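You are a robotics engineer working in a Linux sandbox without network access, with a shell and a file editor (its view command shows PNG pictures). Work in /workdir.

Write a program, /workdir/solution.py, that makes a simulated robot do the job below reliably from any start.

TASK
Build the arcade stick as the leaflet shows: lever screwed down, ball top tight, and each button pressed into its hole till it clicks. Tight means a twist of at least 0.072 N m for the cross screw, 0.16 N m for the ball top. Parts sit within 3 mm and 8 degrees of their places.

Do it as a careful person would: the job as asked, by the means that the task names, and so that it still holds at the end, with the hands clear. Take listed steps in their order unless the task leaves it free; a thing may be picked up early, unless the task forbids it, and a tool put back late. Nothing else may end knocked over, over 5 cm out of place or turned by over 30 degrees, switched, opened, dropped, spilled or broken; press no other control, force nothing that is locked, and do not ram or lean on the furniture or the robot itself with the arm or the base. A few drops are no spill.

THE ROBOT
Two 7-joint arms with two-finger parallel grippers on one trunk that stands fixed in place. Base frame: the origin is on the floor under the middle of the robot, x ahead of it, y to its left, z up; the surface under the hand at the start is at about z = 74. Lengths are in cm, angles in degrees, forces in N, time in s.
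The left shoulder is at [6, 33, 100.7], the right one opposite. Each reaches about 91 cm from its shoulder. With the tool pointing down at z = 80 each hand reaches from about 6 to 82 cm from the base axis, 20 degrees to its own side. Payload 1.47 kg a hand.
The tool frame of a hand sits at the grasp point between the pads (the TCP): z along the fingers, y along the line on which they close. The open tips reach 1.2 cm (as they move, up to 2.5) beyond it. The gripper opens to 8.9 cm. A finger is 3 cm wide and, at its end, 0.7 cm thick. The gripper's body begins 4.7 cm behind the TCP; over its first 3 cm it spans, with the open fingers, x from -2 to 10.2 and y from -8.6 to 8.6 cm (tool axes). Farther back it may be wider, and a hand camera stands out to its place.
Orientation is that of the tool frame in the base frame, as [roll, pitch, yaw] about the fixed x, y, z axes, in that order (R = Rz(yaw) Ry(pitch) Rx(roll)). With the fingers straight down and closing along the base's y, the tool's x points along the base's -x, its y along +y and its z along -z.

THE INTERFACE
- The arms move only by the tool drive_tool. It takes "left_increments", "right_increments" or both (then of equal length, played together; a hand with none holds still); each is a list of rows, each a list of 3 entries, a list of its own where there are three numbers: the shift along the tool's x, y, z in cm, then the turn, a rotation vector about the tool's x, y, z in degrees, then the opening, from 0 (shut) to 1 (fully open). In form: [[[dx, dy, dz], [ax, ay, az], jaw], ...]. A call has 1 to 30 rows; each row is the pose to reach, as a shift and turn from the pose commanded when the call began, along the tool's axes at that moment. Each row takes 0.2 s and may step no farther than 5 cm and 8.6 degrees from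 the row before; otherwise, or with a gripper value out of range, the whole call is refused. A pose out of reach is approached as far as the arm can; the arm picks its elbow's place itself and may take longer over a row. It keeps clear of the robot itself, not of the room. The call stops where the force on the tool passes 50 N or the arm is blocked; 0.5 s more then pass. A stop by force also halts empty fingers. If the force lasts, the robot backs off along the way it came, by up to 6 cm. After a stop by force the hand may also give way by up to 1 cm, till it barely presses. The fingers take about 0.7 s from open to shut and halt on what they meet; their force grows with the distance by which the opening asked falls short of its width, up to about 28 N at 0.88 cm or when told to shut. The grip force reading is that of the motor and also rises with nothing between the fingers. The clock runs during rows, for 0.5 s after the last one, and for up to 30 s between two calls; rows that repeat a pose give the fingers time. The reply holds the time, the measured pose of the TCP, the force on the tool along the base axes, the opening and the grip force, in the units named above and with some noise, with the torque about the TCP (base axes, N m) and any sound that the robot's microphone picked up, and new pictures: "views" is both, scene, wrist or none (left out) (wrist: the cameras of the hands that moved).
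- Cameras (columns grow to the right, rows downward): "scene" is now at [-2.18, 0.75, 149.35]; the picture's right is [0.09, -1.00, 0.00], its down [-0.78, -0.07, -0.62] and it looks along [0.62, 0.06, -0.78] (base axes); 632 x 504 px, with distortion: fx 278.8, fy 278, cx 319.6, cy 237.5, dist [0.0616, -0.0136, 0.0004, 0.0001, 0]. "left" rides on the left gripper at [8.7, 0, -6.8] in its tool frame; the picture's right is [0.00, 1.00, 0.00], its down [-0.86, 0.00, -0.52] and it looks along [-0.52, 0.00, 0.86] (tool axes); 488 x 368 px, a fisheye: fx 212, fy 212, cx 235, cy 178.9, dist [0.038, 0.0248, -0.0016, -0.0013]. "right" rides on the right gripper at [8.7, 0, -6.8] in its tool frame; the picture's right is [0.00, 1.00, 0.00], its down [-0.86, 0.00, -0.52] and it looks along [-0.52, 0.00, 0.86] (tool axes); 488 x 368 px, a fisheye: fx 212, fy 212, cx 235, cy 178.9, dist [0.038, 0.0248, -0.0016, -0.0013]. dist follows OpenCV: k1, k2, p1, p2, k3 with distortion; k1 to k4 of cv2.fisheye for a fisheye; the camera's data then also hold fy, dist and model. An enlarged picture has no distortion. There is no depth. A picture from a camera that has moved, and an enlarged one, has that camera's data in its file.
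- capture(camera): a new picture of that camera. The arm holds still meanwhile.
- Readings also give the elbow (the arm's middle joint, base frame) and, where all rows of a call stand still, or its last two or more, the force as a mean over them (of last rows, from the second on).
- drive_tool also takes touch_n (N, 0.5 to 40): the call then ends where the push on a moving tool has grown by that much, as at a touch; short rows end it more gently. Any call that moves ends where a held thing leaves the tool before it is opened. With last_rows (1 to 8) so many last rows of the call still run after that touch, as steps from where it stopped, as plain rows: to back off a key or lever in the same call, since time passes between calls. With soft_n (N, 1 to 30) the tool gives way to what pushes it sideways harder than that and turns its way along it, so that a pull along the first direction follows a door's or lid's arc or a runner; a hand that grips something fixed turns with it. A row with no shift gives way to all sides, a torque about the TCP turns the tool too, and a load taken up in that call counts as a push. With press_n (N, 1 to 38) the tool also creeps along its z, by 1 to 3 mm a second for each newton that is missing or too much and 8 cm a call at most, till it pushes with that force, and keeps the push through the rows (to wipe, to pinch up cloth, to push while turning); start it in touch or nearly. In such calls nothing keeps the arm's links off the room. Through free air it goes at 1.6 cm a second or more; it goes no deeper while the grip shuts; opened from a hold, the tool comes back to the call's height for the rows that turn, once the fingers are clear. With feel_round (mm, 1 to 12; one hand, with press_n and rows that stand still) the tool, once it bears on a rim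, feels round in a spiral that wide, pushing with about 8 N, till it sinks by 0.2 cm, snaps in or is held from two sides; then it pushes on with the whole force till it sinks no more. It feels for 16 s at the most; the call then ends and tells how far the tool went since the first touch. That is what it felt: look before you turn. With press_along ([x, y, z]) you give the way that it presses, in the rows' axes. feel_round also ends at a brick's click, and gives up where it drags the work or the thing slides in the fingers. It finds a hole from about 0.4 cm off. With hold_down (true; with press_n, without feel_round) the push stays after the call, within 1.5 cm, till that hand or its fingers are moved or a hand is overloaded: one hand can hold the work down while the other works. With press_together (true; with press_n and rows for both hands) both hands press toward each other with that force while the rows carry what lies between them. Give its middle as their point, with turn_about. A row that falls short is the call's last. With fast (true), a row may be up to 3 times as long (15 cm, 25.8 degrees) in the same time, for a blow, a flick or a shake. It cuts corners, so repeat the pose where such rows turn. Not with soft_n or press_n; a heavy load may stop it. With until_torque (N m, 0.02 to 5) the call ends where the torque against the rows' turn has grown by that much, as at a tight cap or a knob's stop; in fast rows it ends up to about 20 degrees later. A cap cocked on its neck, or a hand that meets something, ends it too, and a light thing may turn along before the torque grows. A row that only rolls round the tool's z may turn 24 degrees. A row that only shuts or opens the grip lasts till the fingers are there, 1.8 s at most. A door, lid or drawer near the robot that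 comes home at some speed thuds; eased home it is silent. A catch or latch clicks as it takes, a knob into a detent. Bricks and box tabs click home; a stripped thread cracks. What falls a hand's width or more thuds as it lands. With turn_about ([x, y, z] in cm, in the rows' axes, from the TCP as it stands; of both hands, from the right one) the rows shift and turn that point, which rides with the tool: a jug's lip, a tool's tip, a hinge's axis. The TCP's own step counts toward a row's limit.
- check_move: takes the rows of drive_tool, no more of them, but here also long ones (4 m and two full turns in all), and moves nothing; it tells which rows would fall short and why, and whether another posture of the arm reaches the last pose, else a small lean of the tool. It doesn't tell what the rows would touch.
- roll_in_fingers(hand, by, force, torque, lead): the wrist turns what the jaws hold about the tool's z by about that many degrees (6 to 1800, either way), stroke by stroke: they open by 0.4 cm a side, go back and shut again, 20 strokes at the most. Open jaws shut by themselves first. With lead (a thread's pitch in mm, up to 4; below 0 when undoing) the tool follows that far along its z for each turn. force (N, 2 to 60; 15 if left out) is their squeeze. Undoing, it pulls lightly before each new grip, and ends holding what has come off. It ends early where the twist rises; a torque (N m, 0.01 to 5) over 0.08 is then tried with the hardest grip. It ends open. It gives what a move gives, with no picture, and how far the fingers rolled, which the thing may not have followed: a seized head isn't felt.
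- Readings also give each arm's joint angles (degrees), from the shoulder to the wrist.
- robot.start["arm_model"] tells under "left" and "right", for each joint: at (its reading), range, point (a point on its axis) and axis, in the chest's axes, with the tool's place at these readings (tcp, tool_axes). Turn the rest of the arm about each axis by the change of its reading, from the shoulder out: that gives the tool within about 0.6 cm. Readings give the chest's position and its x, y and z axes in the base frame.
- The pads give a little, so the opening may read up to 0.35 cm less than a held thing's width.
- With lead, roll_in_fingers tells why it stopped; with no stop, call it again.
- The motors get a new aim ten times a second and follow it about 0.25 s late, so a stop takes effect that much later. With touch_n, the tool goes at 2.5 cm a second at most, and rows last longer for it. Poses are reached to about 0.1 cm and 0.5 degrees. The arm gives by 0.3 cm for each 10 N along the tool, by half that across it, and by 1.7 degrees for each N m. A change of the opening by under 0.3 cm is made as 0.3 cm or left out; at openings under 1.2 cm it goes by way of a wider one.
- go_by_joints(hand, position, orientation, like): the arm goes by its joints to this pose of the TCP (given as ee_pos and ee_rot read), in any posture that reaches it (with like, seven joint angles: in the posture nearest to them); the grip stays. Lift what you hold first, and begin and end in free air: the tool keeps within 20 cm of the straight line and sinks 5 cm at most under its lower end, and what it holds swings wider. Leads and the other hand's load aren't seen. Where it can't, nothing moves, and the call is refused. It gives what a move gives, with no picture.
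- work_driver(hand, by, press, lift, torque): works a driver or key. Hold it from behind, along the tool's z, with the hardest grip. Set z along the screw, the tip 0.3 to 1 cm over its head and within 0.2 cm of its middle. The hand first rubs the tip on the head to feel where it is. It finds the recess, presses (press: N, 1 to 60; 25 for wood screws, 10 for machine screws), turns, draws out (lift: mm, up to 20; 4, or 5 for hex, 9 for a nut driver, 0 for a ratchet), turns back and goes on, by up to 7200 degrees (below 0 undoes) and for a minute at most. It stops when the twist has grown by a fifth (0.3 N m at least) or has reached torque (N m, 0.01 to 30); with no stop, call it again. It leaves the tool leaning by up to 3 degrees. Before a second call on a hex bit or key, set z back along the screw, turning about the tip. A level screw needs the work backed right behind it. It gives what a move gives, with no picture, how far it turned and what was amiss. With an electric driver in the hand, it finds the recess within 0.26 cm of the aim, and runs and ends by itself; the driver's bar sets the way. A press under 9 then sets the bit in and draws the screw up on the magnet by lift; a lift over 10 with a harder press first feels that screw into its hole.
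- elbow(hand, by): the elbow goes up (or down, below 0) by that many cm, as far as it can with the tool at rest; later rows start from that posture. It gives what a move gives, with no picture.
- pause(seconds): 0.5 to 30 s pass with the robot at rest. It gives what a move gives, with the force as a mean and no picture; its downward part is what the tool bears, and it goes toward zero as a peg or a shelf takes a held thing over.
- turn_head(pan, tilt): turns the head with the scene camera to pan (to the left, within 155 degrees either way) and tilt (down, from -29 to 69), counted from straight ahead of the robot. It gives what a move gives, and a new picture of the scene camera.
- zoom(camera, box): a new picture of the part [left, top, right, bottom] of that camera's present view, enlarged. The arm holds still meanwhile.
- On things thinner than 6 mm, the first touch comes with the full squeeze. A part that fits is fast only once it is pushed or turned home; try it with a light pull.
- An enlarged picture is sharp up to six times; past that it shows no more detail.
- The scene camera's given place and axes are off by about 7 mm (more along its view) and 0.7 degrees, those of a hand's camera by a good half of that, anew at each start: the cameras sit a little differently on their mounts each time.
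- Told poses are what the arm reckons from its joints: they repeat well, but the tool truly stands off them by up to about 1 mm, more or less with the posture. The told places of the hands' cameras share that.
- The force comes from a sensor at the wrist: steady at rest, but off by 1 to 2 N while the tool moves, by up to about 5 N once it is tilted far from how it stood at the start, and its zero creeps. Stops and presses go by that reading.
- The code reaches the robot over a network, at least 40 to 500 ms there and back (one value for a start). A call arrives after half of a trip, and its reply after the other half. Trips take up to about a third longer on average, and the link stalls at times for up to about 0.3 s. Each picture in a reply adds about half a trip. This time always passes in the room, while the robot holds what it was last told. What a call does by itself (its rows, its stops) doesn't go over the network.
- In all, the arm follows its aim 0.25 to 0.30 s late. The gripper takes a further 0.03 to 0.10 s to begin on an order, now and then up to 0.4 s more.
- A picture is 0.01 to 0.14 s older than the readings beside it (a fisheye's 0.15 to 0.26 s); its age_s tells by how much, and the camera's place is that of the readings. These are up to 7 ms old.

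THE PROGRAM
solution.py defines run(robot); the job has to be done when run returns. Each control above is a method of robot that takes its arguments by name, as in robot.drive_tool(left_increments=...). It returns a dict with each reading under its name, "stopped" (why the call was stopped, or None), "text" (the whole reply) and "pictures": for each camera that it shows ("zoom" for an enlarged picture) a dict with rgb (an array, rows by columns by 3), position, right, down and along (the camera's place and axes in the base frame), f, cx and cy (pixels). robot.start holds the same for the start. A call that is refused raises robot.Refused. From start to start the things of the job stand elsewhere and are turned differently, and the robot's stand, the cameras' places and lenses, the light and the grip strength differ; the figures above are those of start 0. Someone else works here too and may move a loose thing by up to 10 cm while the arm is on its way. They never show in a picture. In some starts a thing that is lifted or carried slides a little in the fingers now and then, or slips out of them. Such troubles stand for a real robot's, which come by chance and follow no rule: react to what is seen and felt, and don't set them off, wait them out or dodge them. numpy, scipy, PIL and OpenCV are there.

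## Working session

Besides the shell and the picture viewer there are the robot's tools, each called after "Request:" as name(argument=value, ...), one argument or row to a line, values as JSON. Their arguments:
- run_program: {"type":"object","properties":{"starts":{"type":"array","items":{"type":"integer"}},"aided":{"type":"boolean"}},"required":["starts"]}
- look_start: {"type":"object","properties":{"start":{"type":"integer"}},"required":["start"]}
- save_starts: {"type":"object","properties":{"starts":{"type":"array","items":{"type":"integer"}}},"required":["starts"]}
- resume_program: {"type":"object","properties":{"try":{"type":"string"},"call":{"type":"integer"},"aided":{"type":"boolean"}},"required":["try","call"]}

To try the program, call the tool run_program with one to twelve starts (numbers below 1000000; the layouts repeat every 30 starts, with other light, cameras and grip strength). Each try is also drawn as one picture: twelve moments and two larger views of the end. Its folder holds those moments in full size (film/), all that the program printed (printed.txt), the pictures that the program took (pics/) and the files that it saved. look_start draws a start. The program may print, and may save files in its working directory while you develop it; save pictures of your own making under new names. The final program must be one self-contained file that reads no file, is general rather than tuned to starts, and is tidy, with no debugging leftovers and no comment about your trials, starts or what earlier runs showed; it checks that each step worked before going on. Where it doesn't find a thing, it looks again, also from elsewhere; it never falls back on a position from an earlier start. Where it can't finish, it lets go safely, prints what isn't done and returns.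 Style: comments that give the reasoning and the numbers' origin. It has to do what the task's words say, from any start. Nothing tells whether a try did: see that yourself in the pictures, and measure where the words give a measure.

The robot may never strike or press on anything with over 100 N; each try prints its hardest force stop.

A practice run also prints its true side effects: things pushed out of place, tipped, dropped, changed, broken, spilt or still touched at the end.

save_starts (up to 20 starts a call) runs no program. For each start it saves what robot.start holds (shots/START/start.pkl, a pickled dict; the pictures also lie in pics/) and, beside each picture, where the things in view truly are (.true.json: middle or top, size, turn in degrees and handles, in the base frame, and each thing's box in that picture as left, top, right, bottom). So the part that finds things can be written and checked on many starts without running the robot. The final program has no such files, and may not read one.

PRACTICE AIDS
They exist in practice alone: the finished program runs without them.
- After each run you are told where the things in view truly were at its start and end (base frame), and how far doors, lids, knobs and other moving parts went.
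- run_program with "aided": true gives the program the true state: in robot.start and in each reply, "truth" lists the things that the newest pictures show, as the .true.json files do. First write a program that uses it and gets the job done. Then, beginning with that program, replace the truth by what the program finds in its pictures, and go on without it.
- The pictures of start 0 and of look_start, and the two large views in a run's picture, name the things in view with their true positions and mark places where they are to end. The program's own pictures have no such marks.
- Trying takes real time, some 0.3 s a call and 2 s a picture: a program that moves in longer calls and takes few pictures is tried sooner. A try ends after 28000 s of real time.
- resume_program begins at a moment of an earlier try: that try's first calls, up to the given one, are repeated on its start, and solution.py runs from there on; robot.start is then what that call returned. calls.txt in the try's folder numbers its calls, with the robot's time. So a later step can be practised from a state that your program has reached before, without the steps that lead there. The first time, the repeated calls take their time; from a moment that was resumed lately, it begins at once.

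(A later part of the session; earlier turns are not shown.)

```bash
cd /workdir/dev && cat p3_parts.py; cat dev.sh mk.sh t_dev.py; cat fake.py r.sh lib.py
```

```text
# ---------------------------------------------------------------- the parts
# All sizes were measured by fitting these outlines to close pictures from several sides.

# The case's frame lies in the middle of its top, with x from the lever's end to the buttons' end.
CASE_TOP = TABLE + 5.2
CASE_LENGTH, CASE_WIDTH = 29.0, 18.0
SQUARE_HOLE, SQUARE_SIDE = np.array([-8.0, 0, 0]), 3.48
SCREW_HOLES = [SQUARE_HOLE + [0, 3.4, 0], SQUARE_HOLE - [0, 3.4, 0]]
# The buttons in the leaflet's order (steps 6 to 8), each with its hole's place and radius.
BUTTON_HOLES = {name: (np.array([x, y, 0.0]), radius) for name, x, y, radius in (
    ('white', 3.2, 6.4, 1.2), ('grey', 7.7, 6.4, 1.2),
    ('red', 2.0, 0.4, 1.5), ('yellow', 6.0, 1.6, 1.5), ('green', 10.2, 1.6, 1.5),
    ('blue', 1.4, -4.0, 1.5), ('orange', 5.6, -2.8, 1.5), ('pink', 9.8, -2.8, 1.5))}


def case_solid(filled=()):
    """The case's top: the cream disc, and the dark holes that aren't `filled` yet."""
    disc = circle(np.array([-7.7, -0.05, 0]), 5.6, count=48)
    holes = [circle(place, radius, count=20) for name, (place, radius) in BUTTON_HOLES.items() if name not in filled]
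    if 'lever' not in filled:
        holes += [rectangle(SQUARE_HOLE, SQUARE_SIDE, SQUARE_SIDE, np.eye(3), 8)]
        holes += [circle(place, 0.25, count=10) for place in SCREW_HOLES]
    lines = np.vstack([disc] + holes)
    return Solid(lines=lines, rising=np.where(np.arange(len(lines)) < len(disc), -1, 1))


# The lever's frame lies under its foot, with y along the plate.
PLATE_TOP, PLATE_WIDTH, PLATE_LENGTH = 3.25, 4.4, 8.8
LEVER_HEIGHT = 7.4
PLATE_OUTLINE = np.vstack([rectangle(PLATE_TOP * UP, PLATE_WIDTH, PLATE_LENGTH, np.eye(3), 14)]
                          + [circle(np.array([0, y, PLATE_TOP]), 0.3, count=12) for y in (-3.4, 3.4)])
LEVER = Solid([(PLATE_TOP, 3.45, 0.9), (3.45, 6.35, 0.45), (6.35, LEVER_HEIGHT, 0.3)], [(3.45, 0.9), (6.35, 0.45)],
              [((-2.2, -4.4, 3.0), (2.2, 4.4, PLATE_TOP))], PLATE_OUTLINE)
PLATE_HOLE = Solid(lines=circle(np.zeros(3), 0.3, count=24), rising=1)

# A screw's frame lies under its head, with z from the tip to the head. Lying, it rests on the head's
# rim and on its tip, 80 degrees from upright.
SCREW_LENGTH, HEAD_RADIUS = 1.4, 0.448
SCREW = Solid([(-1.27, 0, 0.236), (0, 0.28, HEAD_RADIUS), (0.28, 0.423, 0.368)],
              [(-1.295, 0.233), (0, HEAD_RADIUS), (0.28, HEAD_RADIUS), (0.423, 0.368), (0.423, 0.287)])


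def tipped(yaw, tilt):
    """Axes of a part whose z leans by `tilt` toward the heading `yaw`."""
    return turn(yaw * UP) @ turn([0, tilt, 0])


# What the camera sees of the fully open fingers, in the tool frame: ends, outer and inner edges.
FINGER_OUTLINE = np.vstack([
    segment(*(np.array(edge) * [1, side, 1])[::-side], 5) for side in (1, -1) for edge in (
        ((1.5, 4.75, 1.0), (1.5, 5.2, 1.0)), ((1.5, 5.24, 0.9), (1.5, 5.24, -0.3)), ((-1.5, 4.48, -1.0), (-1.5, 4.48, 0.7)))])


def calibrate(hand, origin, axes, views):
    """Finds how a hand's camera sits on its mount, from `views` and pictures of the case with the hand turned.

    The case stays put and the fingers ride along, so whatever makes them seem out of place is the
    mount's error. Returns the case's pose as this arm reckons it.
    """
    camera, shoulder, solid, close = hand.camera, hand.arm.shoulder, case_solid(), []
    outward, distance = bearing(origin - shoulder), level_gap(origin, shoulder)
    for facing, height, lean in ((-140, 16, 0), (-70, 16, 0), (0, 16, 0), (0, 11, 25), (70, 16, 0), (140, 16, 0)):
        # Beyond 60 cm the hand stays nearer and tips outward, so that it can turn and still see the case.
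        back = max(distance - 60, 0)
        position = origin + height * UP - back * heading(outward) - 0.2 * lean * heading(outward)
        tool = turn(-1.8 * back * heading(outward + 90)) @ tool_axes(outward + facing, lean)
        if hand.travel(position, tool):
            close.append(camera.look(origin, 14))
    if len(close) < 3:
        raise Failed(f'the {hand.name} hand cannot look at the case from enough sides')
    found = [search(view, solid, [(origin, turn(a * UP) @ axes) for a in range(-6, 7, 2)], 3, 0.15) for view in close]
    origin = np.median([place for _, place, _ in found], 0)
    yaw = bearing(np.mean([turned[:, 0] for _, _, turned in found], 0))
    views = close + views

    def shape(values, view, details=False):
        view.correct(values[:6])
        place = at_height(values[6:8], CASE_TOP) + values[9:].reshape(-1, 3)[views.index(view)]
        outline, seen, rising = solid.outline(place, turn(values[8] * UP), view, True)
        fingers = FINGER_OUTLINE @ view.tool[1].T + [view.tool[0], np.zeros(3)]
        outline, always = np.vstack([outline, fingers]), np.ones(len(fingers), bool)
        return (outline, np.r_[seen, always], np.r_[rising, always]) if details else outline

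    # The mount is off by about 0.4 degrees and 0.4 cm, and each posture by 0.4 mm, by the robot's description.
    values, share = fit(views, shape, np.r_[np.zeros(6), origin[:2], yaw, np.zeros(3 * len(views))],
                        [0.5] * 3 + [0.4] * 3 + [1, 1, 2] + [0.04] * 3 * len(views), (1.0, 0.7, 0.4, 0.3, 0.2, 0.1))
    if share < 0.5:
        raise Failed(f'the {hand.name} camera could not be matched to the case')
    camera.error = values[:6]
    for view in views:
        view.correct(camera.error)
    return at_height(values[6:8], CASE_TOP), turn(values[8] * UP)


def mirrored(count, *edges):
    """Straight edges, each with its mirror images in x and y."""
    return np.vstack([segment(*np.array(edge) * [x, y, 1], count) for x in (-1, 1) for y in (-1, 1) for edge in edges])


# The driver's frame lies at its tip, which stands 0.6 above the table in the block. The green end of its bar
# points along y; pushed in, it sets the driver to drive in.
DRIVER_TIP, DRIVER_LENGTH, DRIVER_SIDE = TABLE + 0.6, 22.1, 4.2
DRIVER_CROSS = np.vstack([segment(*(np.array([(x, -0.12 * side, DRIVER_LENGTH) for x in (0.12, 0.6)]) @ turn(a * UP))[::side], 4)
                          for a in (0, 90, 180, 270) for side in (-1, 1)])       # painted white on its top
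DRIVER_TOP = rectangle(21.65 * UP, 4.12, 4.12, np.eye(3), 10)
DRIVER_SIDES = mirrored(10, ((2.08, 1.6, 12), (2.08, 1.6, 17)))
DRIVER_CHIN = mirrored(8, ((0.7, 1.91, 11.4), (1.4, 1.91, 11.4)))       # the lower edge of its body
DRIVER_RED_END = np.array([(0, -y, z) for y in (2.6, 2.9, 3.2) for z in (9.9, 10.5)])
DRIVER_BIT = mirrored(4, ((0.02, 0, 0), (0.3, 0, 0.85)), ((0.3, 0, 0.85), (0.3, 0, 2.4)), ((0.34, 0, 2.8), (0.34, 0, 4.2)))


def driver_solid(*outlines):
    return Solid(boxes=[((-2.0, -1.55, 11.4), (2.0, 1.55, 21.6))], lines=np.vstack(outlines),
                 rising=np.concatenate([np.full(len(lines), -(lines is DRIVER_CROSS)) for lines in outlines]))


# The washer's frame lies in the middle of its upper face; on its peg that is 3 above the table.
WASHER_RADIUS, WASHER_TOP = 1.9, TABLE + 3.0
WASHER = Solid(rounds=[(0, WASHER_RADIUS, 0.01), (-0.2, WASHER_RADIUS, -0.01)], rising=1)


# The ball's frame lies in its middle; its hole is in a flat, 1.6 down its z.
BALL_RADIUS, BALL_FLAT = 1.75, 1.6


class Ball:
    """The ball top's outline: that of a sphere about its frame's origin."""

    @staticmethod
    def outline(origin, axes, view, details=False):
        distance = np.linalg.norm(view.eye - origin)
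        toward = (view.eye - origin) / distance
        across = unit(np.cross(view.axes[:, 1], toward))
        outline = circle(origin + toward * BALL_RADIUS ** 2 / distance,
                         BALL_RADIUS * math.sqrt(1 - (BALL_RADIUS / distance) ** 2),
                         np.array([across, np.cross(toward, across), toward]).T, 48)
        return (outline, ~behind_hand(view, outline[:, 0]), 0) if details else outline


# A button's frame lies under its foot. Both sizes have the same profile, counted from their hole's radius.
FLANGE_BOTTOM, FLANGE_BEYOND, BUTTON_HEIGHT = 2.415, 0.176, 3.155


def button_solid(hole):
    body, flange, cap = hole - 0.015, hole + FLANGE_BEYOND, hole - 0.25
    return Solid([(0.41, FLANGE_BOTTOM, body), (FLANGE_BOTTOM, 2.66, flange), (2.66, 2.99, cap)],
                 [(FLANGE_BOTTOM, flange), (2.79, hole - 0.2)],
                 rounds=[(0, body, -0.41), (2.785, flange, 0.13), (BUTTON_HEIGHT, cap, 0.17)])
#!/bin/bash
# dev.sh [run_dir step [stop]] -> solution.py with instrumentation; prints the call to resume from
cd /workdir/dev; cat p?_*.py t_dev.py > /workdir/solution.py
if [ -n "$1" ]; then python3 - "$@" <<'P'
import sys,pickle,base64,glob
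d=glob.glob(f'/workdir/runs/{sys.argv[1]}*')[0]; k=int(sys.argv[2]); b=open(f'{d}/s{k:02d}.pkl','rb').read()
open('/workdir/solution.py','a').write(f"import base64\nRESUME=({k},pickle.loads(base64.b64decode({base64.b64encode(b)!r})))\nSTOP_AT={sys.argv[3] if len(sys.argv)>3 else 99}\n")
print(d,'call',pickle.loads(b)['calls'])
P
fi
[ -f extra.py ] && cat extra.py >> /workdir/solution.py
python3 undef.py /workdir/solution.py; echo built
#!/bin/bash
cd /workdir/dev; cat "$@" > /workdir/solution.py; python3 -m py_compile /workdir/solution.py && echo ok


# ================= dev instrumentation (never in the final file)
import sys, pickle, time, traceback, os, functools
np.set_printoptions(precision=2, suppress=True, linewidth=170)
TRUTH = {}; DEV = dict(n=0, calls=0, bench=None, clock=0, last=None, t0=time.time())
TN = {'case':'arcade stick case','block':'tool block','rack':'screw holder','washer':'dust washer','lever':'joystick lever','ball':'ball top','driver':'electric cross screwdriver',**{n:n+' push button' for n in BUTTON_HOLES}}
TC = {'case':(0.15,0,-2.6),'block':(0,0,3.5),'rack':(0,0,1.65),'washer':(0,0,-.1),'lever':(0,0,3.7),'ball':(0,0,0),'driver':(0,0,15.3),**{n:(0,0,1.57) for n in BUTTON_HOLES},**{n:(0,0,-.48) for n in SCREWS}}
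def note(reply):
    t = reply.get('truth') or []
    t = t['things'] if isinstance(t, dict) else t
    for x in t:
        if x['name'] != 'cross screw': TRUTH[x['name']] = x
    if t: TRUTH['screws'] = [x for x in t if x['name'] == 'cross screw'] or TRUTH.get('screws', [])
    DEV['clock'] = reply.get('clock', DEV['clock'])
    return reply
def err(name, o, A):
    c = o + A @ TC[name]
    x = min(TRUTH.get('screws', []), key=lambda s: np.linalg.norm(c - s['centre']), default=None) if name in SCREWS else TRUTH.get(TN[name])
    if not x: return f'at {c}'
    s = f"err {c - x['centre']} tilt {math.degrees(math.acos(min(1, A[2,2]))):.1f}/{x.get('tilt')}"
    if name == 'driver' and 'electric cross screwdriver shaft' in TRUTH and level_gap(TRUTH['electric cross screwdriver shaft']['pivot'], x['centre']) < 2: s += f" tip {o - TRUTH['electric cross screwdriver shaft']['pivot']}"
    if KINDS[name].period and name not in SCREWS: s += f" yaw {wrap(bearing(A[:,0]) - x['yaw'], KINDS[name].period):.1f}"
    return s
_print = print
def log(*a):
    with open('log.txt', 'a') as f: _print(f"[{DEV['calls']} {DEV['clock']:.0f}s]", *a, file=f)
def print(*a):
    log(*a); text = ' '.join(map(str, a)); _print(text[:90] if 'Traceback' not in text else text[-500:])
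    if text.startswith('Setback'):
        if sys.exc_info()[0] not in (None, Failed): log(traceback.format_exc())
        DEV['setbacks'] = DEV.get('setbacks', 0) + 1
        if DEV['setbacks'] >= MOST_SETBACKS: raise SystemExit
MOST_SETBACKS = 4
class Spy:
    def __init__(self, robot): self._r = robot; self.start = robot.start; self.Refused = robot.Refused
    def __getattr__(self, k):
        f = getattr(self._r, k)
        def g(**kw):
            try: r = note(f(**kw))
            except self.Refused as e: log('REFUSED', k, e, kw if k == 'go_by_joints' else '', [h.joints for h in DEV['bench'].hands]); raise
            DEV['calls'] += 1
            st = r.get('stopped')
            if 'out of reach' in r['text'] or 'fall short' in r['text']: log(' short', k, [l for l in r['text'].split('\n') if 'out of reach' in l or 'fall short' in l][0][-150:])
            if k == 'go_by_joints' and min(h.position[0] for h in DEV['bench'].hands if h.name == kw['hand']) > 31: log(' joints from afar', kw['hand'])
            if k in ('work_driver', 'roll_in_fingers'): log(k, '|', st, '|', r.get('heard'), r.get('turned'), '|', [l for l in r['text'].split('\n') if not l.startswith(('clock','left_','right_','chest','head','heard','stopped','turned'))])
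            elif 'feel_round' in kw: log('  feel', [l for l in r['text'].split('\n') if 'first touch' in l], str(st)[28:70])
            elif r.get('heard') or (st and 'as much as was asked' not in st): log('!!', k, st, r.get('heard'))
            return r
        return g
_settle = settle
def settle(views, solid, origin, axes, *a, **k):
    r = _settle(views, solid, origin, axes, *a, **k); DEV['last'] = (views, solid, r, origin); return r
def mark(tag):
    views, solid, (o, A, q), o0 = DEV['last']
    for v in views[:2]:
        im = np.ascontiguousarray(v.rgb.astype(np.uint8)[:, :, ::-1]); out, seen, _ = solid.outline(o, A, v, True)
        for p in v.project(out[seen, 0]):
            if np.abs(p).max() < 5000: cv2.circle(im, tuple(np.round(p * 16).astype(int)), 14, (0, 255, 0), -1, cv2.LINE_AA, 4)
        DEV['n'] += 1; name = f"{DEV['n']:03d}_{tag.replace(' ', '')}"
        cv2.imwrite(f'm{name}.jpg', im)
        d = dict(v.__dict__); d['rgb'] = d['rgb'].astype(np.uint8)
        pickle.dump((d, o, A, o0, dict(TRUTH)), open(f'v{name}.pkl', 'wb'))
    return f"#{DEV['n']} q {q:.2f}"
def after(owner, fname, fn):
    f = getattr(owner, fname) if owner else globals()[fname]
    @functools.wraps(f)
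    def g(*a, **k):
        r = None
        try:
            r = f(*a, **k); return r
        finally:
            try: fn(r, *a, **k)
            except Exception as e: print('log error', fname, repr(e))
    setattr(owner, fname, g) if owner else globals().__setitem__(fname, g)
after(Bench, 'sight', lambda r, b, h, n, *a, **k: log(' sight', h.name[0], n, mark('sight_' + n), err(n, *DEV['last'][2][:2])))
after(Bench, 'sight_held', lambda r, b, h: log(' held', h.held.name, mark('held_' + h.held.name), 'hold', h.held.origin + h.held.axes @ h.held.grip.point, 'z', h.held.axes[:, 2], err(h.held.name, *DEV['last'][2][:2])))
after(Bench, 'seen_seated', lambda r, b, h, n: log(' seat', n, r, 'h', round(DEV['last'][2][0][2] - b.seat(n)[0][2], 2), mark('seat_' + n), err(n, *DEV['last'][2][:2])))
after(Bench, 'inspect', lambda r, b, n, p, *a, **k: log(' inspect', n, p, r, mark('inspect_' + n), err(n, *DEV['last'][2][:2])))
after(Bench, 'circle_ball', lambda r, b: log(' circle', r, err('ball', *b.poses['ball']), round(bearing(b.poses['ball'][1][:, 2]))))
def _surveyed(r, b):
    bad = []
    for n in KINDS:
        x = TRUTH.get(TN.get(n))
        if n not in b.poses: bad.append(n + ' MISSING')
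        elif x and level_gap(b.poses[n][0], x['centre']) > .7: bad.append(n + ' ' + err(n, *b.poses[n]))
    log(' survey', bad)
after(Bench, 'survey', _surveyed)
after(None, 'close_on', lambda r, b, n, g, h, lean, k: log(' grip', n, h.name[0], 'lean', lean, 'reach', round(level_gap(h.position, h.arm.shoulder)), 'w', h.width, 'at', h.position))
after(None, 'plan_slide', lambda r, b: log(' slide', r))
after(None, 'set_down', lambda r, b, h, t: log(' set down', h.position))
after(Hand, 'lower', lambda r, h, p, A, **k: (r or h.held) and log('  lower', 'touch' if r else 'free', 'off', h.position - p, 'F', h.force))
def _rested(r, h):
    if not r:
        log(' REST FAILED', h.name, h.joints, h.position)
        pickle.dump((h.name, h.joints, h.position, h.axes, h.width, h.opening, {k: [b.__dict__ for b in v] for k, v in h.room.items()}), open(f"rest{DEV['calls']}.pkl", 'wb'))
after(Hand, 'rest', _rested)
after(Hand, 'travel', lambda r, h, p, A, s=0: r and abs(h.joints[4] - h.arm.upright_postures(p[None], A[None])[0][0][4]) > 90 and log(' flipped', h.name, h.joints, h.arm.polar(p, A).round()))
_persist = persist
def persist(bench, step, *a):
    DEV['bench'] = bench
    log('STEP', step.__name__, *a, f"(real {time.time() - DEV['t0']:.0f})")
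    state = dict(poses=bench.poses, room={k: [b.__dict__ for b in v] for k, v in bench.room.items() if k == 'leaflet'}, placed=bench.placed, surveys=bench.surveys, green=bench.green_side, calls=DEV['calls'],
                 hands=[(h.opening, h.camera.error, h.camera.mount, h.held and (h.held.name, h.held.origin, h.held.axes)) for h in bench.hands],
                 start={k: v for k, v in bench.robot.start.items() if k in ('arm_model', 'chest position')},
                 lens={k: {a: (b if a != 'rgb' else np.zeros(b.shape[:2] + (0,))) for a, b in p.items()} for k, p in bench.robot.start['pictures'].items()})
    DEV['step'] = DEV.get('step', -1) + 1
    pickle.dump(state, open(f"s{DEV['step']:02d}.pkl", 'wb'))
    if DEV['step'] < RESUME[0]: return
    if DEV['step'] >= STOP_AT: raise SystemExit
    return _persist(bench, step, *a)
RESUME = (0, None); STOP_AT = 99
_run = run; _init = Bench.__init__
def _revive(self, robot):
    st = RESUME[1]
    if st:
        now = robot.pause(seconds=.5); robot.start = {**now, **st['start'], 'pictures': st['lens']}; DEV['calls'] = st['calls'] + 1
    _init(self, robot)
    if st:
        self.placed, self.surveys, self.green_side = st['placed'], st['surveys'], st.get('green', np.array([1., 0, 0]))
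        for n, p in st['poses'].items(): self.put(n, *p)
        d = st['room']['leaflet'][0]; A = turn(bearing(d['axes'][:, 0]) * UP)
        self.room['leaflet'] = [LeafletBlock(at_height(d['centre'] - 10 * A[:, 1], TABLE), A, 0.4)]
        for h, (op, e, m, held) in zip(self.hands, st['hands']):
            h.opening, h.camera.error, h.camera.mount = op, e, m
            h.held = held and Held(held[0], FITTING_GRIPS[held[0]], *held[1:], 0)
Bench.__init__ = _revive
def run(robot):
    note(robot.start)
    try: _run(Spy(robot))
    except SystemExit: pass
    except Exception: print(traceback.format_exc())
    log('END', f"real {time.time() - DEV['t0']:.0f}")
from lib import *
class FakeRobot:
    Refused=KeyError
    def check_move(s,**k): return dict(text="")
    def __init__(s,run):
        st=pickle.load(open(sorted(glob.glob(f'/workdir/runs/{run}*/s[0-9]*.pkl'))[0],'rb'))
        s.start=pickle.load(open(sorted(glob.glob('/workdir/shots/*/start.pkl'))[0],'rb')); s.start.update(st['start'])
def bench_at(run,step):
    st=pickle.load(open(glob.glob(f'/workdir/runs/{run}*/s{step:02d}.pkl')[0],'rb')); b=Bench(FakeRobot(run))
    b.placed=st['placed']
    for n,p in st['poses'].items(): b.put(n,*p)
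    d=st['room']['leaflet'][0]; A=turn(bearing(d['axes'][:,0])*UP); b.room['leaflet']=[LeafletBlock(at_height(d['centre']-10*A[:,1],TABLE),A,.4)]; return b
def blocks(ds):
    out=[]
    for d in ds: x=Block.__new__(Block); x.lean=np.zeros(2); x.__dict__.update(d); out.append(x)
    return out
def setpose(h,p,A,j=None):
    h.position,h.axes=p,A; h.joints=h.arm.upright_postures(p[None],A[None])[0][0] if j is None else j
def why(h,position,axes):
    posture=h.arm.upright_postures(position[None],axes[None])[0][0]; goal=h.arm.polar(position,axes,posture[6])
    print('from',h.arm.polar(h.position,h.axes,h.joints[6]),'to',goal,posture)
    for corners in h.routes(goal):
        path=h.sample(corners); P,A=h.arm.poses(path[None]); j=h.joints[None]; msg='ok'
        width,load=(h.width,h.held.spheres()) if h.held else (h.opening,NOTHING); low=(99,)
        for k in range(len(path)):
            j,short=h.arm.solve(j,P[:,k],A[:,k],3)
            if short[0]>=(1.5 if abs(j[0,5])<15 else .3) or not ((j>h.arm.low+1)&(j<h.arm.high-1)).all(): msg=f'IK at {k} short {short[0]:.2f} {j[0].round()}'; break
            low=min(low,(round(float(np.minimum(*h.clearances(j,np.vstack([hand_spheres(width),load])))[0]),1),k))
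        else:
            if h.arm.strained(j)[0]: msg=f'strained {j[0].round()}'
        print('  ',len(path),corners[2,1:3].round(),msg,low)
#!/bin/bash
# run a snippet from stdin with lib loaded
cd /workdir/dev; (echo "from lib import *"; cat) > _snip.py; python3 _snip.py
import pickle, sys, glob, os
_src=''.join(open('/workdir/dev/'+f).read() for f in sorted(os.listdir('/workdir/dev')) if f[0]=='p' and f[1].isdigit() and f.endswith('.py'))
exec(compile(_src,'parts','exec'))
from mont import mont
np.set_printoptions(precision=3,suppress=True,linewidth=170)
def draw(view,outline,seen=None,im=None,col=(0,255,0)):
    im=np.ascontiguousarray(view.rgb.astype(np.uint8)[:,:,::-1]) if im is None else im
    u=view.project(outline[:,0] if outline.ndim==3 else outline)
    for k,p in enumerate(u):
        if np.abs(p).max()<5000 and (seen is None or seen[k]): cv2.circle(im,tuple(np.round(p*16).astype(int)),12,col,-1,cv2.LINE_AA,4)
    return im
def loadview(f):
    d,*rest=pickle.load(open(f,'rb')); return (mkview(d),*rest)
def mkview(d):
    v=View.__new__(View); v.floor=0; v.__dict__.update(d); v.rgb=v.rgb.astype(np.float32); v.load=d.get('load',NOTHING); return v
def bgr(v): return np.ascontiguousarray(np.clip(v.rgb,0,255).astype(np.uint8)[:,:,::-1])
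def grid(ims,cols,h,out):
    ims=[cv2.resize(i,(round(i.shape[1]*h/i.shape[0]),h),interpolation=cv2.INTER_AREA) for i in ims]
    w=max(i.shape[1] for i in ims); rows=-(-len(ims)//cols); o=np.zeros((rows*h,cols*w,3),np.uint8)
    for k,i in enumerate(ims): o[k//cols*h:k//cols*h+h,k%cols*w:k%cols*w+i.shape[1]]=i
    cv2.imwrite(out,o)
```

```bash
cd /workdir/dev && cat p4_find.py; cat ed.py
```

```text
# ---------------------------------------------------------------- finding things on the table

class Kind:
    """How one kind of thing looks from above, and what room it takes.

    As it is first found, its frame lies at height `z`. `flat` is its clearest outline, which lies
    in one level plane; `probe` are points in that plane that have its `colour`. It looks the same
    again when turned by `period` degrees (0 for a round thing). Upright it fills `prisms` (x, y, top,
    length, width, radius); carried or tipped over it lies within `spheres` (x, y, z, radius). A loose
    part can lie in each of `rests`, given as {tilt: height of its frame}; the first is how it is needed.
    """

    def __init__(self, solid, z, flat, probe, colour, period, prisms, spheres=NOTHING, rests=()):
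        self.solid, self.z, self.flat, self.probe = solid, z, flat, probe[:, 0]
        self.colour, self.period, self.prisms, self.spheres = np.array(colour), period, prisms, np.array(spheres)
        self.size, self.rests = np.linalg.norm(flat[:, 0, :2], axis=1).max(), dict(rests)
        self.middle = flat[0, 0, 2] * UP
        self.centre = self.spheres[:, :3].mean(0) if len(spheres) else self.middle

    def nearest_rest(self, axes):
        return min(self.rests, key=lambda tilt: abs(tilt - tilt_of(axes)), default=0)

    def resting(self, floor, yaw, tilt):
        """Its pose when it lies on the point `floor`."""
        axes = tipped(yaw, tilt)
        return floor + self.rests[tilt] * UP - axes @ self.centre * [1, 1, 0], axes

    def blocks(self, origin, axes):
        if axes[2, 2] < 0.9:
            centres = origin + self.spheres[:, :3] @ axes.T
            return [Block(centre, centre[2] + radius, radius=radius) for centre, radius in zip(centres, self.spheres[:, 3])]
        return [Block(origin + axes @ [x, y, 0], origin[2] + top, length, width, bearing(axes[:, 0]), radius)
                for x, y, top, length, width, radius in self.prisms]


def ring(z, radius, count=24):
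    return circle(z * UP, radius, count=count)


def button_kind(name, colour):
    hole = BUTTON_HOLES[name][1]
    flat = np.vstack([ring(3.0, hole + 0.145), ring(3.0, hole - 0.25)])
    return Kind(button_solid(hole), TABLE, flat, ring(3.0, 0.6, 8), colour, 0,
                [(0, 0, BUTTON_HEIGHT, 0, 0, hole + FLANGE_BEYOND)], [(0, 0, z, hole + 0.2) for z in (1.0, 2.2)],
                {0: 0, 85: hole - 0.05, 180: BUTTON_HEIGHT})


def wooden_kind(length, width, top, colour, extras):
    flat = rectangle(top * UP, length, width, np.eye(3), 16)
    probe = rectangle(top * UP, length - 1.5, width - 1.2, np.eye(3), 4)
    return Kind(Solid(lines=flat), TABLE, flat, probe, colour, 180, [(0, 0, top, length, width, 0)] + extras)


# Colours are logarithms of ratios to the table's: brightness, red over green, blue over green.
BUTTON_COLOURS = dict(white=(0.45, 0.02, -0.02), grey=(-0.1, 0, 0), red=(-0.45, 1.05, 0.02),
                      yellow=(0, 0.16, -1.1), green=(-0.3, -0.6, -0.5), blue=(-0.25, -0.4, 0.5),
                      orange=(-0.15, 0.55, -0.72), pink=(0.24, 0.42, 0.17))
BLOCK_HEIGHT, RACK_HEIGHT, RACK_PEGS = 7.0, 1.6, (-6, -1.4)
SCREWS = ('first screw', 'second screw')
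KINDS = {
    'case': Kind(case_solid(), CASE_TOP, case_solid().lines[::2], circle(SQUARE_HOLE, 4.5, count=8), (0.38, 0.04, -0.2),
                 360, [(0, 0, 0, CASE_LENGTH, CASE_WIDTH, 0)]),
    'driver': Kind(driver_solid(DRIVER_TOP, DRIVER_CROSS, DRIVER_SIDES, DRIVER_CHIN), DRIVER_TIP,
                   np.vstack([DRIVER_TOP, DRIVER_CROSS]), ring(21.8, 1.3, 8), (-0.42, -0.63, -0.43), 90,
                   [(0, 0, DRIVER_LENGTH, DRIVER_SIDE, DRIVER_SIDE, 0), (0, 0, 11, 1.2, 6.8, 0)],
                   [(0, 0, z, 0.6) for z in (0.5, 2, 3.5, 5, 6.5)] + [(0, 0, 8.5, 1.6), (0, 0, 11.5, 3.5), (0, 0, 15, 3)]),
    'block': wooden_kind(10.5, 7, BLOCK_HEIGHT, (-0.16, 0.18, -0.35), []),
    'rack': wooden_kind(16, 5, RACK_HEIGHT, (-0.05, 0.15, -0.22), [(x, 0, 3.3, 0, 0, 0.5) for x in RACK_PEGS]),
    'washer': Kind(WASHER, WASHER_TOP, ring(0, WASHER_RADIUS), ring(0, 1.2, 8), (-0.75, 0, 0), 0,
                   [(0, 0, 0, 0, 0, WASHER_RADIUS)], [(*point, 0.6) for point in ring(-0.1, 1.35, 8)[:, 0]], {0: 0.2}),
    'lever': Kind(LEVER, TABLE, np.vstack([PLATE_OUTLINE, ring(PLATE_TOP, 0.9, 16)]), ring(PLATE_TOP, 0.7, 8),
                  (-0.65, 0, 0), 180, [(0, 0, PLATE_TOP, PLATE_WIDTH, PLATE_LENGTH, 0), (0, 0, LEVER_HEIGHT, 0, 0, 0.5)],
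                  [(0, 0, 1.7, 2.5), (0, 0, 6.4, 1.1)] + [(x, y, 3.1, 1.4) for x in (-1.2, 1.2) for y in (-3.4, 3.4)],
                  {0: 0}),
    **{name: button_kind(name, colour) for name, colour in BUTTON_COLOURS.items()},
    'ball': Kind(Ball, TABLE + 1.66, ring(0, BALL_RADIUS + 0.05), ring(0, 1.1, 8), (-0.62, 1.2, 0.04), 0,
                 [(0, 0, BALL_RADIUS, 0, 0, BALL_RADIUS)], [(0, 0, 0, BALL_RADIUS)], dict.fromkeys(range(0, 181, 5), 1.66)),
    **{name: Kind(SCREW, TABLE + 0.45, ring(-0.48, 1.0), ring(0, 0.1), (0, 0, 0), 360,
                  [(0, 0, 0.45, 0, 0, HEAD_RADIUS)], [(0, 0, 0.1, 0.55), (0, 0, -0.9, 0.55)], {80: 0.45, 180: 0.42})
       for name in SCREWS}}


def tints(view):
    """Each pixel's colour against the table's, which fills most of any wide view."""
    logs = np.log(view.rgb + 10)
    red, green, blue = np.moveaxis(logs - np.median(logs[::8, ::8], (0, 1)), 2, 0)
    return np.dstack([(red + green + blue) / 3, red - green, blue - green]).astype(np.float32)


def likeness(tint, colour):
    """How well tints match a colour, from 0 to 1. Gloss takes up to two fifths off a colour's strength."""
    spread = np.r_[0.18, 0.1, 0.1] + 0.25 * np.abs([min(colour[0], 0), colour[1], colour[2]])
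    return np.exp(-0.5 * (((tint - colour) / spread) ** 2).sum(-1)).astype(np.float32)


def uncovered(view, blocks, margin):
    """A picture that is 1 where none of these blocks, grown by `margin`, is in the way, else 0."""
    free = np.ones(view.rgb.shape[:2], np.float32)
    for block in blocks:
        out = circle(np.zeros(3), 1.0, count=16)[:, 0, :2]
        rim = block.centre[:2] + (np.sign(out) * block.half + out * (block.radius + margin)) @ block.axes.T
        corners = np.vstack([np.c_[rim, np.full(len(rim), TABLE)], np.c_[rim + block.lean, np.full(len(rim), block.top + margin)]])
        if ((corners - view.eye) @ view.axes[:, 2]).min() > 1:
            cv2.fillConvexPoly(free, cv2.convexHull(view.project(corners).astype(np.int32)), 0)
    return free


# The part of the table that the arms can work on.
WORK_LOW, WORK_HIGH = np.array([24.0, -68.0]), np.array([98.0, 68.0])


def level_grid(view, z, grain, low, high):
    """Points of a level plane, between `low` and `high`, as far as the view may show them."""
    rows, columns = view.rgb.shape[:2]
    corners = view.on_plane([(0, 0), (columns, 0), (0, rows), (columns, rows)], z)[:, :2]
    low, high = np.maximum(low, corners.min(0)), np.minimum(high, corners.max(0))
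    x, y = np.meshgrid(*(np.arange(a, b, grain) for a, b in zip(low, high)), indexing='ij')
    return np.dstack([x, y, np.full_like(x, z)])


def sweep(view, kind, others, low, high):
    """Slides and turns a kind's flat outline over a view. Returns the three best poses, as (origin, axes)."""
    grain = 0.15 if kind.size < 3 else 0.3
    points = level_grid(view, kind.z + kind.flat[0, 0, 2], grain, low - kind.size, high + kind.size)
    if min(points.shape[:2]) < 8:
        return []
    pixels = view.project(points)
    free = view.colours(pixels, uncovered(view, others, 0)) * view.shows(pixels)
    border = math.ceil(kind.size / grain) + 1
    edges = np.pad(edge_maps(view.colours(pixels), 1.0) * free, ((0, 0), (border, border), (border, border)))
    alike = np.pad(likeness(view.colours(pixels, tints(view)), kind.colour) * free, border)
    rows, columns = free.shape

    def mean_at(images, offsets):
        starts = np.round(offsets[:, :2] / grain).astype(int) + border
        return sum(image[r:r + rows, c:c + columns] for image, (r, c) in zip(images, starts)) / len(starts)

    yaws = np.arange(0, max(kind.period, 1), 2 * math.degrees(grain / kind.size))
    best, best_yaw = np.zeros(free.shape), np.zeros(free.shape)
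    for yaw in yaws:
        axes = turn(yaw * UP)
        flat = kind.flat @ axes.T
        ways = np.round(np.arctan2(-flat[:, 1, 1], flat[:, 1, 0]) * EDGE_WAYS / np.pi).astype(int) % EDGE_WAYS
        score = mean_at([edges[way] for way in ways], flat[:, 0]) * np.sqrt(mean_at([alike] * len(kind.probe), kind.probe @ axes.T))
        best_yaw[score > best] = yaw
        best = np.maximum(best, score)
    best *= ((points[..., :2] >= low) & (points[..., :2] <= high)).all(-1)
    poses = []
    while len(poses) < 3 and best.max() > 0.08:
        peak = np.unravel_index(best.argmax(), best.shape)
        poses.append((at_height(points[peak], kind.z), turn(best_yaw[peak] * UP)))
        best[np.linalg.norm(points - points[peak], axis=2) < 2.5] = 0
    return poses


def sightings(views, kind, others, low=WORK_LOW, high=WORK_HIGH):
    """Where the views may show a thing of this kind: (score, origin, axes), best first."""
    found = []
    for view in views:
        tint = tints(view)
        for origin, axes in sweep(view, kind, others, low, high):
            turns = (-4, -2, -1, 0, 1, 2, 4) if kind.period else (0,)
            score, origin, axes = search(view, kind.solid, [(origin, turn(a * UP) @ axes) for a in turns], 0.6, 0.1)
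            origin, axes, share = settle([view], kind.solid, origin, axes, 0.2 * LEVEL, [UP] if kind.period else [], (0.15,))
            colours = view.colours(view.project(origin + kind.probe @ axes.T)[None], tint)
            found.append((score * share * math.sqrt(likeness(colours, kind.colour).mean()), origin, axes))
    return sorted(found, key=lambda item: -item[0])


# The leaflet is an A3 sheet that leans back by 27 degrees. Its frame lies in the middle of its lower edge.
LEAFLET_AXES = turn([63, 0, 0])
LEAFLET = Solid(lines=rectangle(14.85 * LEAFLET_AXES[:, 1], 42, 29.7, LEAFLET_AXES, 24), rising=-1)


class LeafletBlock(Block):
    """The room that the leaflet takes: its front leans back, and its stand reaches 20 behind the lower edge."""

    def __init__(self, origin, axes, margin):
        self.slope = LEAFLET_AXES[1:, 1]
        super().__init__(origin + 10 * axes[:, 1], TABLE + 29.7 * self.slope[1], 42, 20, bearing(axes[:, 0]), margin)
        self.lean = 29.7 * self.slope[0] * axes[:2, 1]

    def distance(self, points):
        along, behind = np.moveaxis((points[..., :2] - self.centre[:2]) @ self.axes, -1, 0)
        ahead = (points[..., 2] - TABLE) * self.slope[0] - (behind + self.half[1]) * self.slope[1]
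        return np.maximum(super().distance(points),
                          np.hypot(np.maximum(ahead, 0), np.maximum(np.abs(along) - self.half[0], 0)) - self.radius)


def find_leaflet(overview, views):
    """The leaflet's pose: roughly from the head camera, which sees all of it, then from the hands' views."""
    poses = [(np.array([x, y, TABLE]), turn(yaw * UP))
             for x in range(72, 100, 8) for y in range(-40, 41, 8) for yaw in range(-120, -59, 3)]
    _, origin, axes = search(overview, LEAFLET, poses, 4, 0.4)
    origin, axes, _ = settle([overview], LEAFLET, origin, axes, LEVEL, [2 * UP], (0.8, 0.4))
    poses = [(origin, turn(a * UP) @ axes) for a in (-1, 0, 1)]
    _, place, turned = max((search(view, LEAFLET, poses, 3, 0.15) for view in views), key=lambda item: item[0])
    # The hands see its lower edge only, which tells how far off it stands but not how far to the side.
    return settle(views, LEAFLET, origin + (place - origin) @ axes[:, 1] * axes[:, 1], turned,
                  2 * LEVEL, [2 * UP], (2.5, 1.0, 0.5))[:2]


def specks(views, kind, blocks, floor, near):
    """Places where a thing of this kind, however it lies, may stand out from a bare level surface.

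    The clearest come first, and among them those close to any of the places `near`.
    """
    found, size = [], 1.0 if kind.solid is SCREW else 2.5
    for view in views:
        points = level_grid(view, floor + 0.35 * size, 0.1 * size, WORK_LOW, WORK_HIGH)
        if min(points.shape[:2]) < 30:
            continue
        pixels = view.project(points)
        tint = view.colours(pixels, tints(view))
        free = view.colours(pixels, uncovered(view, blocks, 0.45)) * view.shows(pixels, 6)
        # A median over three times the size keeps shadows and edges, and wipes the thing out.
        plain = (cv2.medianBlur(np.clip(128 + 100 * tint, 0, 255).astype(np.uint8), 31).astype(np.float32) - 128) / 100
        odd = np.abs(tint - plain)[..., 0] if kind.solid is SCREW else np.linalg.norm(tint - plain, axis=2)
        alike = 1 if kind.solid is SCREW else likeness(tint, kind.colour)      # a screw only mirrors other things
        strength = cv2.GaussianBlur(odd * alike * free, (0, 0), 3.5)
        bare = (odd * alike < 0.1) & ((np.abs(tint) < [0.5, 0.08, 0.08]).all(2) | (floor > TABLE))
        round_about = np.round(circle(np.zeros(3), 16, count=16)[:, 0, :2]).astype(int)
        for peak in np.argwhere((strength == ndimage.maximum_filter(strength, 15)) & (strength > 0.03)):
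            rows, columns = np.clip(peak + round_about, 0, np.array(free.shape) - 1).T
            line = strength[rows, columns].reshape(2, -1).min(0).max()     # an edge goes on to both sides
            merit, place = (strength[tuple(peak)] - line) * bare[rows, columns].mean() ** (2 / size), points[tuple(peak)]
            if merit > 0.06 / size and not behind_hand(view, place + ring(0, size, 8)[:, 0]).any():
                found.append((merit / (10 + min((level_gap(place, other) for other in near), default=0)), place))
    return [place for _, place in sorted(found, key=lambda item: -item[0])]


def screw_matches(view, poses):
    """For each pose of a screw, how well its silhouette matches a close view, and its origin where that is best.

    A screw mirrors the table, so its edges are faint; but it is full of fine detail, and the table has none.
    """
    place = poses[0][0]
    scale, light = view.scale(place), np.log(view.rgb.mean(2) + 25)
    fine, coarse = (cv2.GaussianBlur(light, (0, 0), size * scale) for size in (0.02, 0.06))
    detail = cv2.GaussianBlur(np.abs(fine - coarse), (0, 0), 0.05 * scale)
    shrink = 25 / scale         # 25 pixels to the cm are enough
    busy = cv2.resize(detail / (detail + 0.012), None, fx=shrink, fy=shrink, interpolation=cv2.INTER_AREA)
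    rims = [np.vstack([ring(z, radius + 0.08, 16)[:, 0] for z in (bottom - 0.08, top + 0.08)])
            for bottom, top, radius in SCREW.cylinders]
    for origin, axes in poses:
        middle = origin + axes @ KINDS[SCREWS[0]].centre
        pattern = np.zeros((71, 71), np.float32)
        for rim in rims:
            pixels = 35 + shrink * (view.project(origin + rim @ axes.T) - view.project(middle))
            cv2.fillConvexPoly(pattern, cv2.convexHull(np.round(pixels).astype(np.int32)), 1)
        scores = cv2.matchTemplate(cv2.copyMakeBorder(busy, *[15] * 4, cv2.BORDER_REPLICATE),
                                   cv2.GaussianBlur(pattern, (0, 0), 1), cv2.TM_CCOEFF_NORMED)
        _, score, _, corner = cv2.minMaxLoc(scores)
        yield score, origin + view.on_plane((np.add(corner, 35 - 15) + 0.5) / shrink - 0.5, middle[2]) - middle, axes


def driver_by_cross(view, origin, axes, across):
    """The origin of a held driver that may have slid: where the arms of its cross are lighter than the gaps."""
    star = np.array([(0.55 if angle % 90 else 0.4) * heading(angle) + DRIVER_LENGTH * UP for angle in range(0, 360, 45)])
    places = origin + np.array([aside * across + up * UP for aside in (-0.08, 0, 0.08) for up in np.arange(-2.5, 1.5, 0.03)])
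    red = view.colours(view.project(places[:, None] + star @ axes.T))[..., 0]
    return places[(red[:, ::2].min(1) - red[:, 1::2].max(1)).argmax()]


def ball_axes(looks):
    """How the ball lies, from views of it with its middle in each. If no hole shows, that must be underneath."""
    axes = np.array([tipped(yaw, tilt) for tilt in range(30, 180, 3)
                     for yaw in np.arange(0, 360, 3 / math.sin(math.radians(tilt)))])
    inside, around = (np.einsum('nab,kb->nka', axes, ring(-BALL_FLAT, radius, 8)[:, 0]) for radius in (0.17, 0.55))
    darkness, weights = [], []
    for view, middle in looks:
        dark, light = (np.log(view.colours(view.project(middle + points))[..., 0] + 10) for points in (inside, around))
        darkness.append(np.percentile(light, 25, axis=1) - dark.mean(1))
        # A view counts by how squarely it would face the hole.
        weights.append(np.clip((unit(middle + inside[:, 0] - view.eye) * axes[:, :, 2]).sum(1) - 0.2, 0, 0.5))
    score = (np.array(darkness) * weights).sum(0) / (np.sum(weights, 0) + 0.05)
    return axes[score.argmax()] if score.max() > 0.22 else np.eye(3)      # the hole gives 0.4 or more, gloss under 0.1
def sub(f,a,b,n=1):
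    s=open(f).read(); assert s.count(a)>=1,(f,a); open(f,'w').write(s.replace(a,b) if n==0 else s.replace(a,b,n))
def between(f,a,b,new):
    s=open(f).read(); i=s.index(a); j=s.index(b,i) if b else len(s); open(f,'w').write(s[:i]+new+s[j:])
```

```bash
cd /workdir && d=$(ls -d runs/041_start221*); echo $d; ls $d | grep -v -E '^(m|v)[0-9]' ; grep -n -A75 'STEP set_screw_in' $d/log.txt | cut -c1-190 | head -130
```

```text
runs/041_start221
calls.txt
film
film.png
log.txt
pics
printed.txt
s00.pkl
s01.pkl
s02.pkl
s03.pkl
solution.py
48:[358 562s] STEP set_screw_in first screw (real 533)
49-[365 576s]  sight l first screw #32 q 0.70 err [-0.06  0.07  0.11] tilt 80.0/80
50-[367 581s]   lower touch off [ 0.08 -0.04  0.09] F [-0.1  0.   0.1]
51-[368 582s]  grip first screw l lean 0 reach 51 w 0.87 at [37.1  -7.44 76.55]
52-[373 588s]  sight l case #33 q 1.00 err [-0.03  0.01  0.03] tilt 0.0/0 yaw -0.3
53-[383 601s]  held first screw #34 q 0.67 hold [-1.22  0.02  2.05] z [ 0.36 -0.   -0.93] err [0.01 0.14 0.08] tilt 20.9/22
54-[387 607s]  held first screw #35 q 0.63 hold [-1.25  0.03  2.07] z [ 0.52  0.   -0.85] err [-0.22  0.1  -0.01] tilt 10.4/1
55-[391 609s]  sight l case #36 q 1.00 err [ 0.01  0.07 -0.  ] tilt 0.0/0 yaw -0.2
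56-[396 614s]   lower touch off [ 0.05 -0.06  0.78] F [-0.4 -1.8 -2.7]
57-[401 617s]  held first screw #37 q 0.64 hold [-1.32 -0.03  2.17] z [ 0.52  0.   -0.85] err [-0.18  0.06 -0.17] tilt 0.1/9
58-[405 620s]  sight l case #38 q 1.00 err [ 0.02  0.05 -0.02] tilt 0.0/0 yaw -0.2
59-[410 625s]   lower touch off [ 0.03 -0.03  0.65] F [-0.4 -1.6 -2.6]
60-[415 628s]  held first screw #39 q 0.51 hold [-1.46 -0.03  2.42] z [ 0.26  0.   -0.96] err [-0.05  0.01 -0.41] tilt 15.9/9
61-[419 631s]  sight l case #40 q 1.00 err [-0.02  0.06 -0.  ] tilt 0.0/0 yaw -0.2
62-[424 637s]   lower free off [-0.03  0.02  0.05] F [-0.4 -1.4 -0.5]
63-[429 643s]  seat first screw False h -0.15 #41 q 0.39 err [ 0.45 -0.03 -1.08] tilt 0.0/39
64-[433 647s]  sight l case #42 q 0.99 err [0.01 0.09 0.03] tilt 0.0/0 yaw -0.2
65-[435 648s]  seat first screw False h -0.14 #43 q 0.24 err [ 0.51  0.02 -1.04] tilt 0.0/39
66-[435 648s] Setback: the first screw has not dropped into its place.
67-[521 736s]  sight l driver #44 q 0.86 err [0.01 0.03 0.03] tilt 0.0/0 tip [-0.09 -0.07  0.03] yaw -0.7
68-[531 764s]  inspect red [ 78.44 -20.27  74.  ] True #45 q 0.31 err [-0.08  0.09 -0.11] tilt 180.0/0
69-[537 779s]  inspect ball [78.91 42.48 75.66] True #46 q 0.96 err [-0.   -0.   -0.08] tilt 0.0/0
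70-[543 791s]  sight r case #47 q 1.00 err [ 0.05 -0.09  0.08] tilt 0.0/0 yaw -0.6
71-[545 792s]  seat first screw False h -0.19 #48 q 0.42 err [ 0.46 -0.14 -1.04] tilt 0.0/39
72-[545 792s]  inspect first screw [90.5  14.53 74.35] False #49 q 0.42 err [ 0.46 -0.14 -1.04] tilt 0.0/39
73-[555 810s]  inspect first screw [68.7  44.13 74.35] True #51 q 0.47 err [-0.04 -0.03 -0.04] tilt 80.0/79
74-[555 810s]  inspect second screw [90.5  14.53 74.35] False #53 q 0.47 err [-0.04 -0.03 -0.04] tilt 80.0/79
75-[555 810s]  inspect second screw [91.26 16.53 74.35] False #55 q 0.47 err [-0.04 -0.03 -0.04] tilt 80.0/79
76-[555 810s]  inspect second screw [94.18  6.68 74.35] False #57 q 0.47 err [-0.04 -0.03 -0.04] tilt 80.0/79
77-[555 810s]  inspect second screw [96.5  15.73 74.35] False #59 q 0.47 err [-0.04 -0.03 -0.04] tilt 80.0/79
78-[555 810s]  inspect second screw [ 90.75 -19.83  74.35] False #61 q 0.47 err [-0.04 -0.03 -0.04] tilt 80.0/79
79-[566 832s]  inspect second screw [52.49 -1.38 80.15] False #63 q 0.41 err [ 0.07  0.03 -0.03] tilt 80.0/39
80-[574 846s]  inspect second screw [36.2  -6.38 74.43] False #65 q 0.00 err [-18.24  -3.95  -5.53] tilt 80.0/39
81-[585 865s]  inspect second screw [52.59 10.18 79.55] False #67 q 0.12 err [ 0.79 12.38 -0.27] tilt 80.0/39
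82-[593 878s]  inspect second screw [53.79 14.48 79.55] False #69 q 0.18 err [ 1.81 16.67 -0.26] tilt 80.0/39
83-[601 891s]  inspect second screw [57.57  7.33 79.55] False #71 q 0.12 err [ 6.64  9.65 -0.26] tilt 80.0/39
84-[609 904s]  inspect second screw [61.47  5.23 79.55] False #73 q 0.16 err [10.35  8.02 -0.29] tilt 80.0/39
85-[609 904s]  survey ['second screw MISSING']
86-[614 913s]  sight l first screw #74 q 0.76 err [-0.05 -0.07 -0.04] tilt 80.0/79
87-[616 917s]   lower touch off [0.04 0.06 0.12] F [-0.1 -0.6  0.1]
88-[617 919s]  grip first screw l lean 0 reach 65 w 0.87 at [69.38 45.62 76.54]
89-[622 927s]  sight l case #75 q 0.99 err [-0.03  0.    0.06] tilt 0.0/0 yaw -0.3
90-[632 940s]  held first screw #76 q 0.68 hold [-1.18  0.04  2.02] z [ 0.2  -0.01 -0.98] err [-0.03  0.16  0.03] tilt 11.6/12
91-[636 944s]  held first screw #77 q 0.65 hold [-1.23  0.05  2.05] z [ 0.28 -0.01 -0.96] err [ 0.12  0.2  -0.  ] tilt 4.6/1
92-[640 947s]  sight l case #78 q 1.00 err [0.06 0.16 0.06] tilt 0.0/0 yaw -0.4
93-[645 952s]   lower touch off [ 0.12 -0.04  0.91] F [-0.7 -0.2  1.6]
94-[650 959s]  held first screw #79 q 0.66 hold [-1.25 -0.03  2.11] z [ 0.3  -0.01 -0.95] err [-0.17  0.1  -0.09] tilt 1.0/4
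95-[654 961s]  sight l case #80 q 1.00 err [-0.03  0.04  0.  ] tilt 0.0/0 yaw -0.2
96-[659 967s]   lower touch off [-0.07 -0.08  0.64] F [ 0.  -2.  -1.3]
97-[664 970s]  held first screw #81 q 0.63 hold [-1.24 -0.02  2.07] z [ 0.32  0.   -0.95] err [-0.23  0.1  -0.1 ] tilt 1.2/5
98-[668 972s]  sight l case #82 q 1.00 err [-0.01  0.06  0.  ] tilt 0.0/0 yaw -0.2
99-[673 978s]   lower touch off [ 0.02 -0.02  0.7 ] F [-0.2 -1.9 -1.4]
100-[678 980s]  held first screw #83 q 0.74 hold [-1.14 -0.03  2.  ] z [ 0.21 -0.   -0.98] err [-0.04  0.06  0.03] tilt 6.7/6
101-[682 983s]  sight l case #84 q 1.00 err [-0.01  0.07  0.02] tilt 0.0/0 yaw -0.2
102-[687 987s]   lower touch off [ 0.17 -0.09  1.71] F [-0.3 -1.6 -1.4]
103-[692 990s]  held first screw #85 q 0.73 hold [-1.1   0.    1.96] z [ 0.22 -0.   -0.98] err [-0.01  0.02  0.09] tilt 0.4/1
104-[696 992s]  sight l case #86 q 1.00 err [-0.01  0.07  0.01] tilt 0.0/0 yaw -0.2
105-[701 997s]   lower touch off [ 0.04 -0.03  0.84] F [ 0.4 -1.1 -0.6]
106-[706 1000s]  held first screw #87 q 0.68 hold [-1.08 -0.05  1.95] z [ 0.22 -0.   -0.98] err [-0.01  0.05 -0.  ] tilt 0.4/1
107-[710 1003s]  sight l case #88 q 1.00 err [0.   0.07 0.01] tilt 0.0/0 yaw -0.2
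108-[715 1008s]   lower touch off [0.02 0.07 0.87] F [ 2.7 -1.8 -1.2]
109-[720 1011s]  held first screw #89 q 0.68 hold [-1.11 -0.03  1.93] z [ 0.3   0.01 -0.96] err [-0.09  0.07  0.08] tilt 4.4/1
110-[724 1013s]  sight l case #90 q 1.00 err [-0.01  0.08  0.02] tilt 0.0/0 yaw -0.2
111-[729 1018s]   lower touch off [ 0.   -0.05  0.84] F [-0.3 -1.4 -0.9]
112-[734 1021s]  held first screw #91 q 0.82 hold [-1.08 -0.03  1.96] z [ 0.2   0.01 -0.98] err [-0.02  0.07  0.08] tilt 5.6/5
113-[738 1023s]  sight l case #92 q 1.00 err [-0.04  0.09  0.02] tilt 0.0/0 yaw -0.2
114-[743 1028s]   lower touch off [ 0.09 -0.01  1.03] F [ 1.5 -0.8 -0.7]
115-[748 1031s]  held first screw #93 q 0.72 hold [-1.08 -0.01  1.94] z [ 0.19  0.01 -0.98] err [-0.06  0.02  0.03] tilt 0.5/0
116-[752 1033s]  sight l case #94 q 1.00 err [-0.03  0.08  0.01] tilt 0.0/0 yaw -0.2
117-[757 1038s]   lower touch off [0.03 0.02 0.95] F [ 0.1 -0.9 -1.4]
118-[762 1041s]  held first screw #95 q 0.77 hold [-1.08 -0.02  1.94] z [ 0.19  0.   -0.98] err [-0.07  0.03  0.09] tilt 0.3/0
119-[766 1043s]  sight l case #96 q 1.00 err [-0.02  0.08  0.02] tilt 0.0/0 yaw -0.2
120-[771 1048s]   lower touch off [ 0.27 -0.1   1.8 ] F [-0.2 -1.4 -0.7]
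121-[776 1050s]  held first screw #97 q 0.79 hold [-1.1  -0.03  1.97] z [ 0.19 -0.   -0.98] err [-0.03  0.03  0.08] tilt 0.2/1
122-[780 1053s]  sight l case #98 q 1.00 err [-0.03  0.07  0.02] tilt 0.0/0 yaw -0.2
123-[785 1058s]   lower touch off [ 0.01 -0.08  0.81] F [ 0.6 -1.1 -0.8]
```

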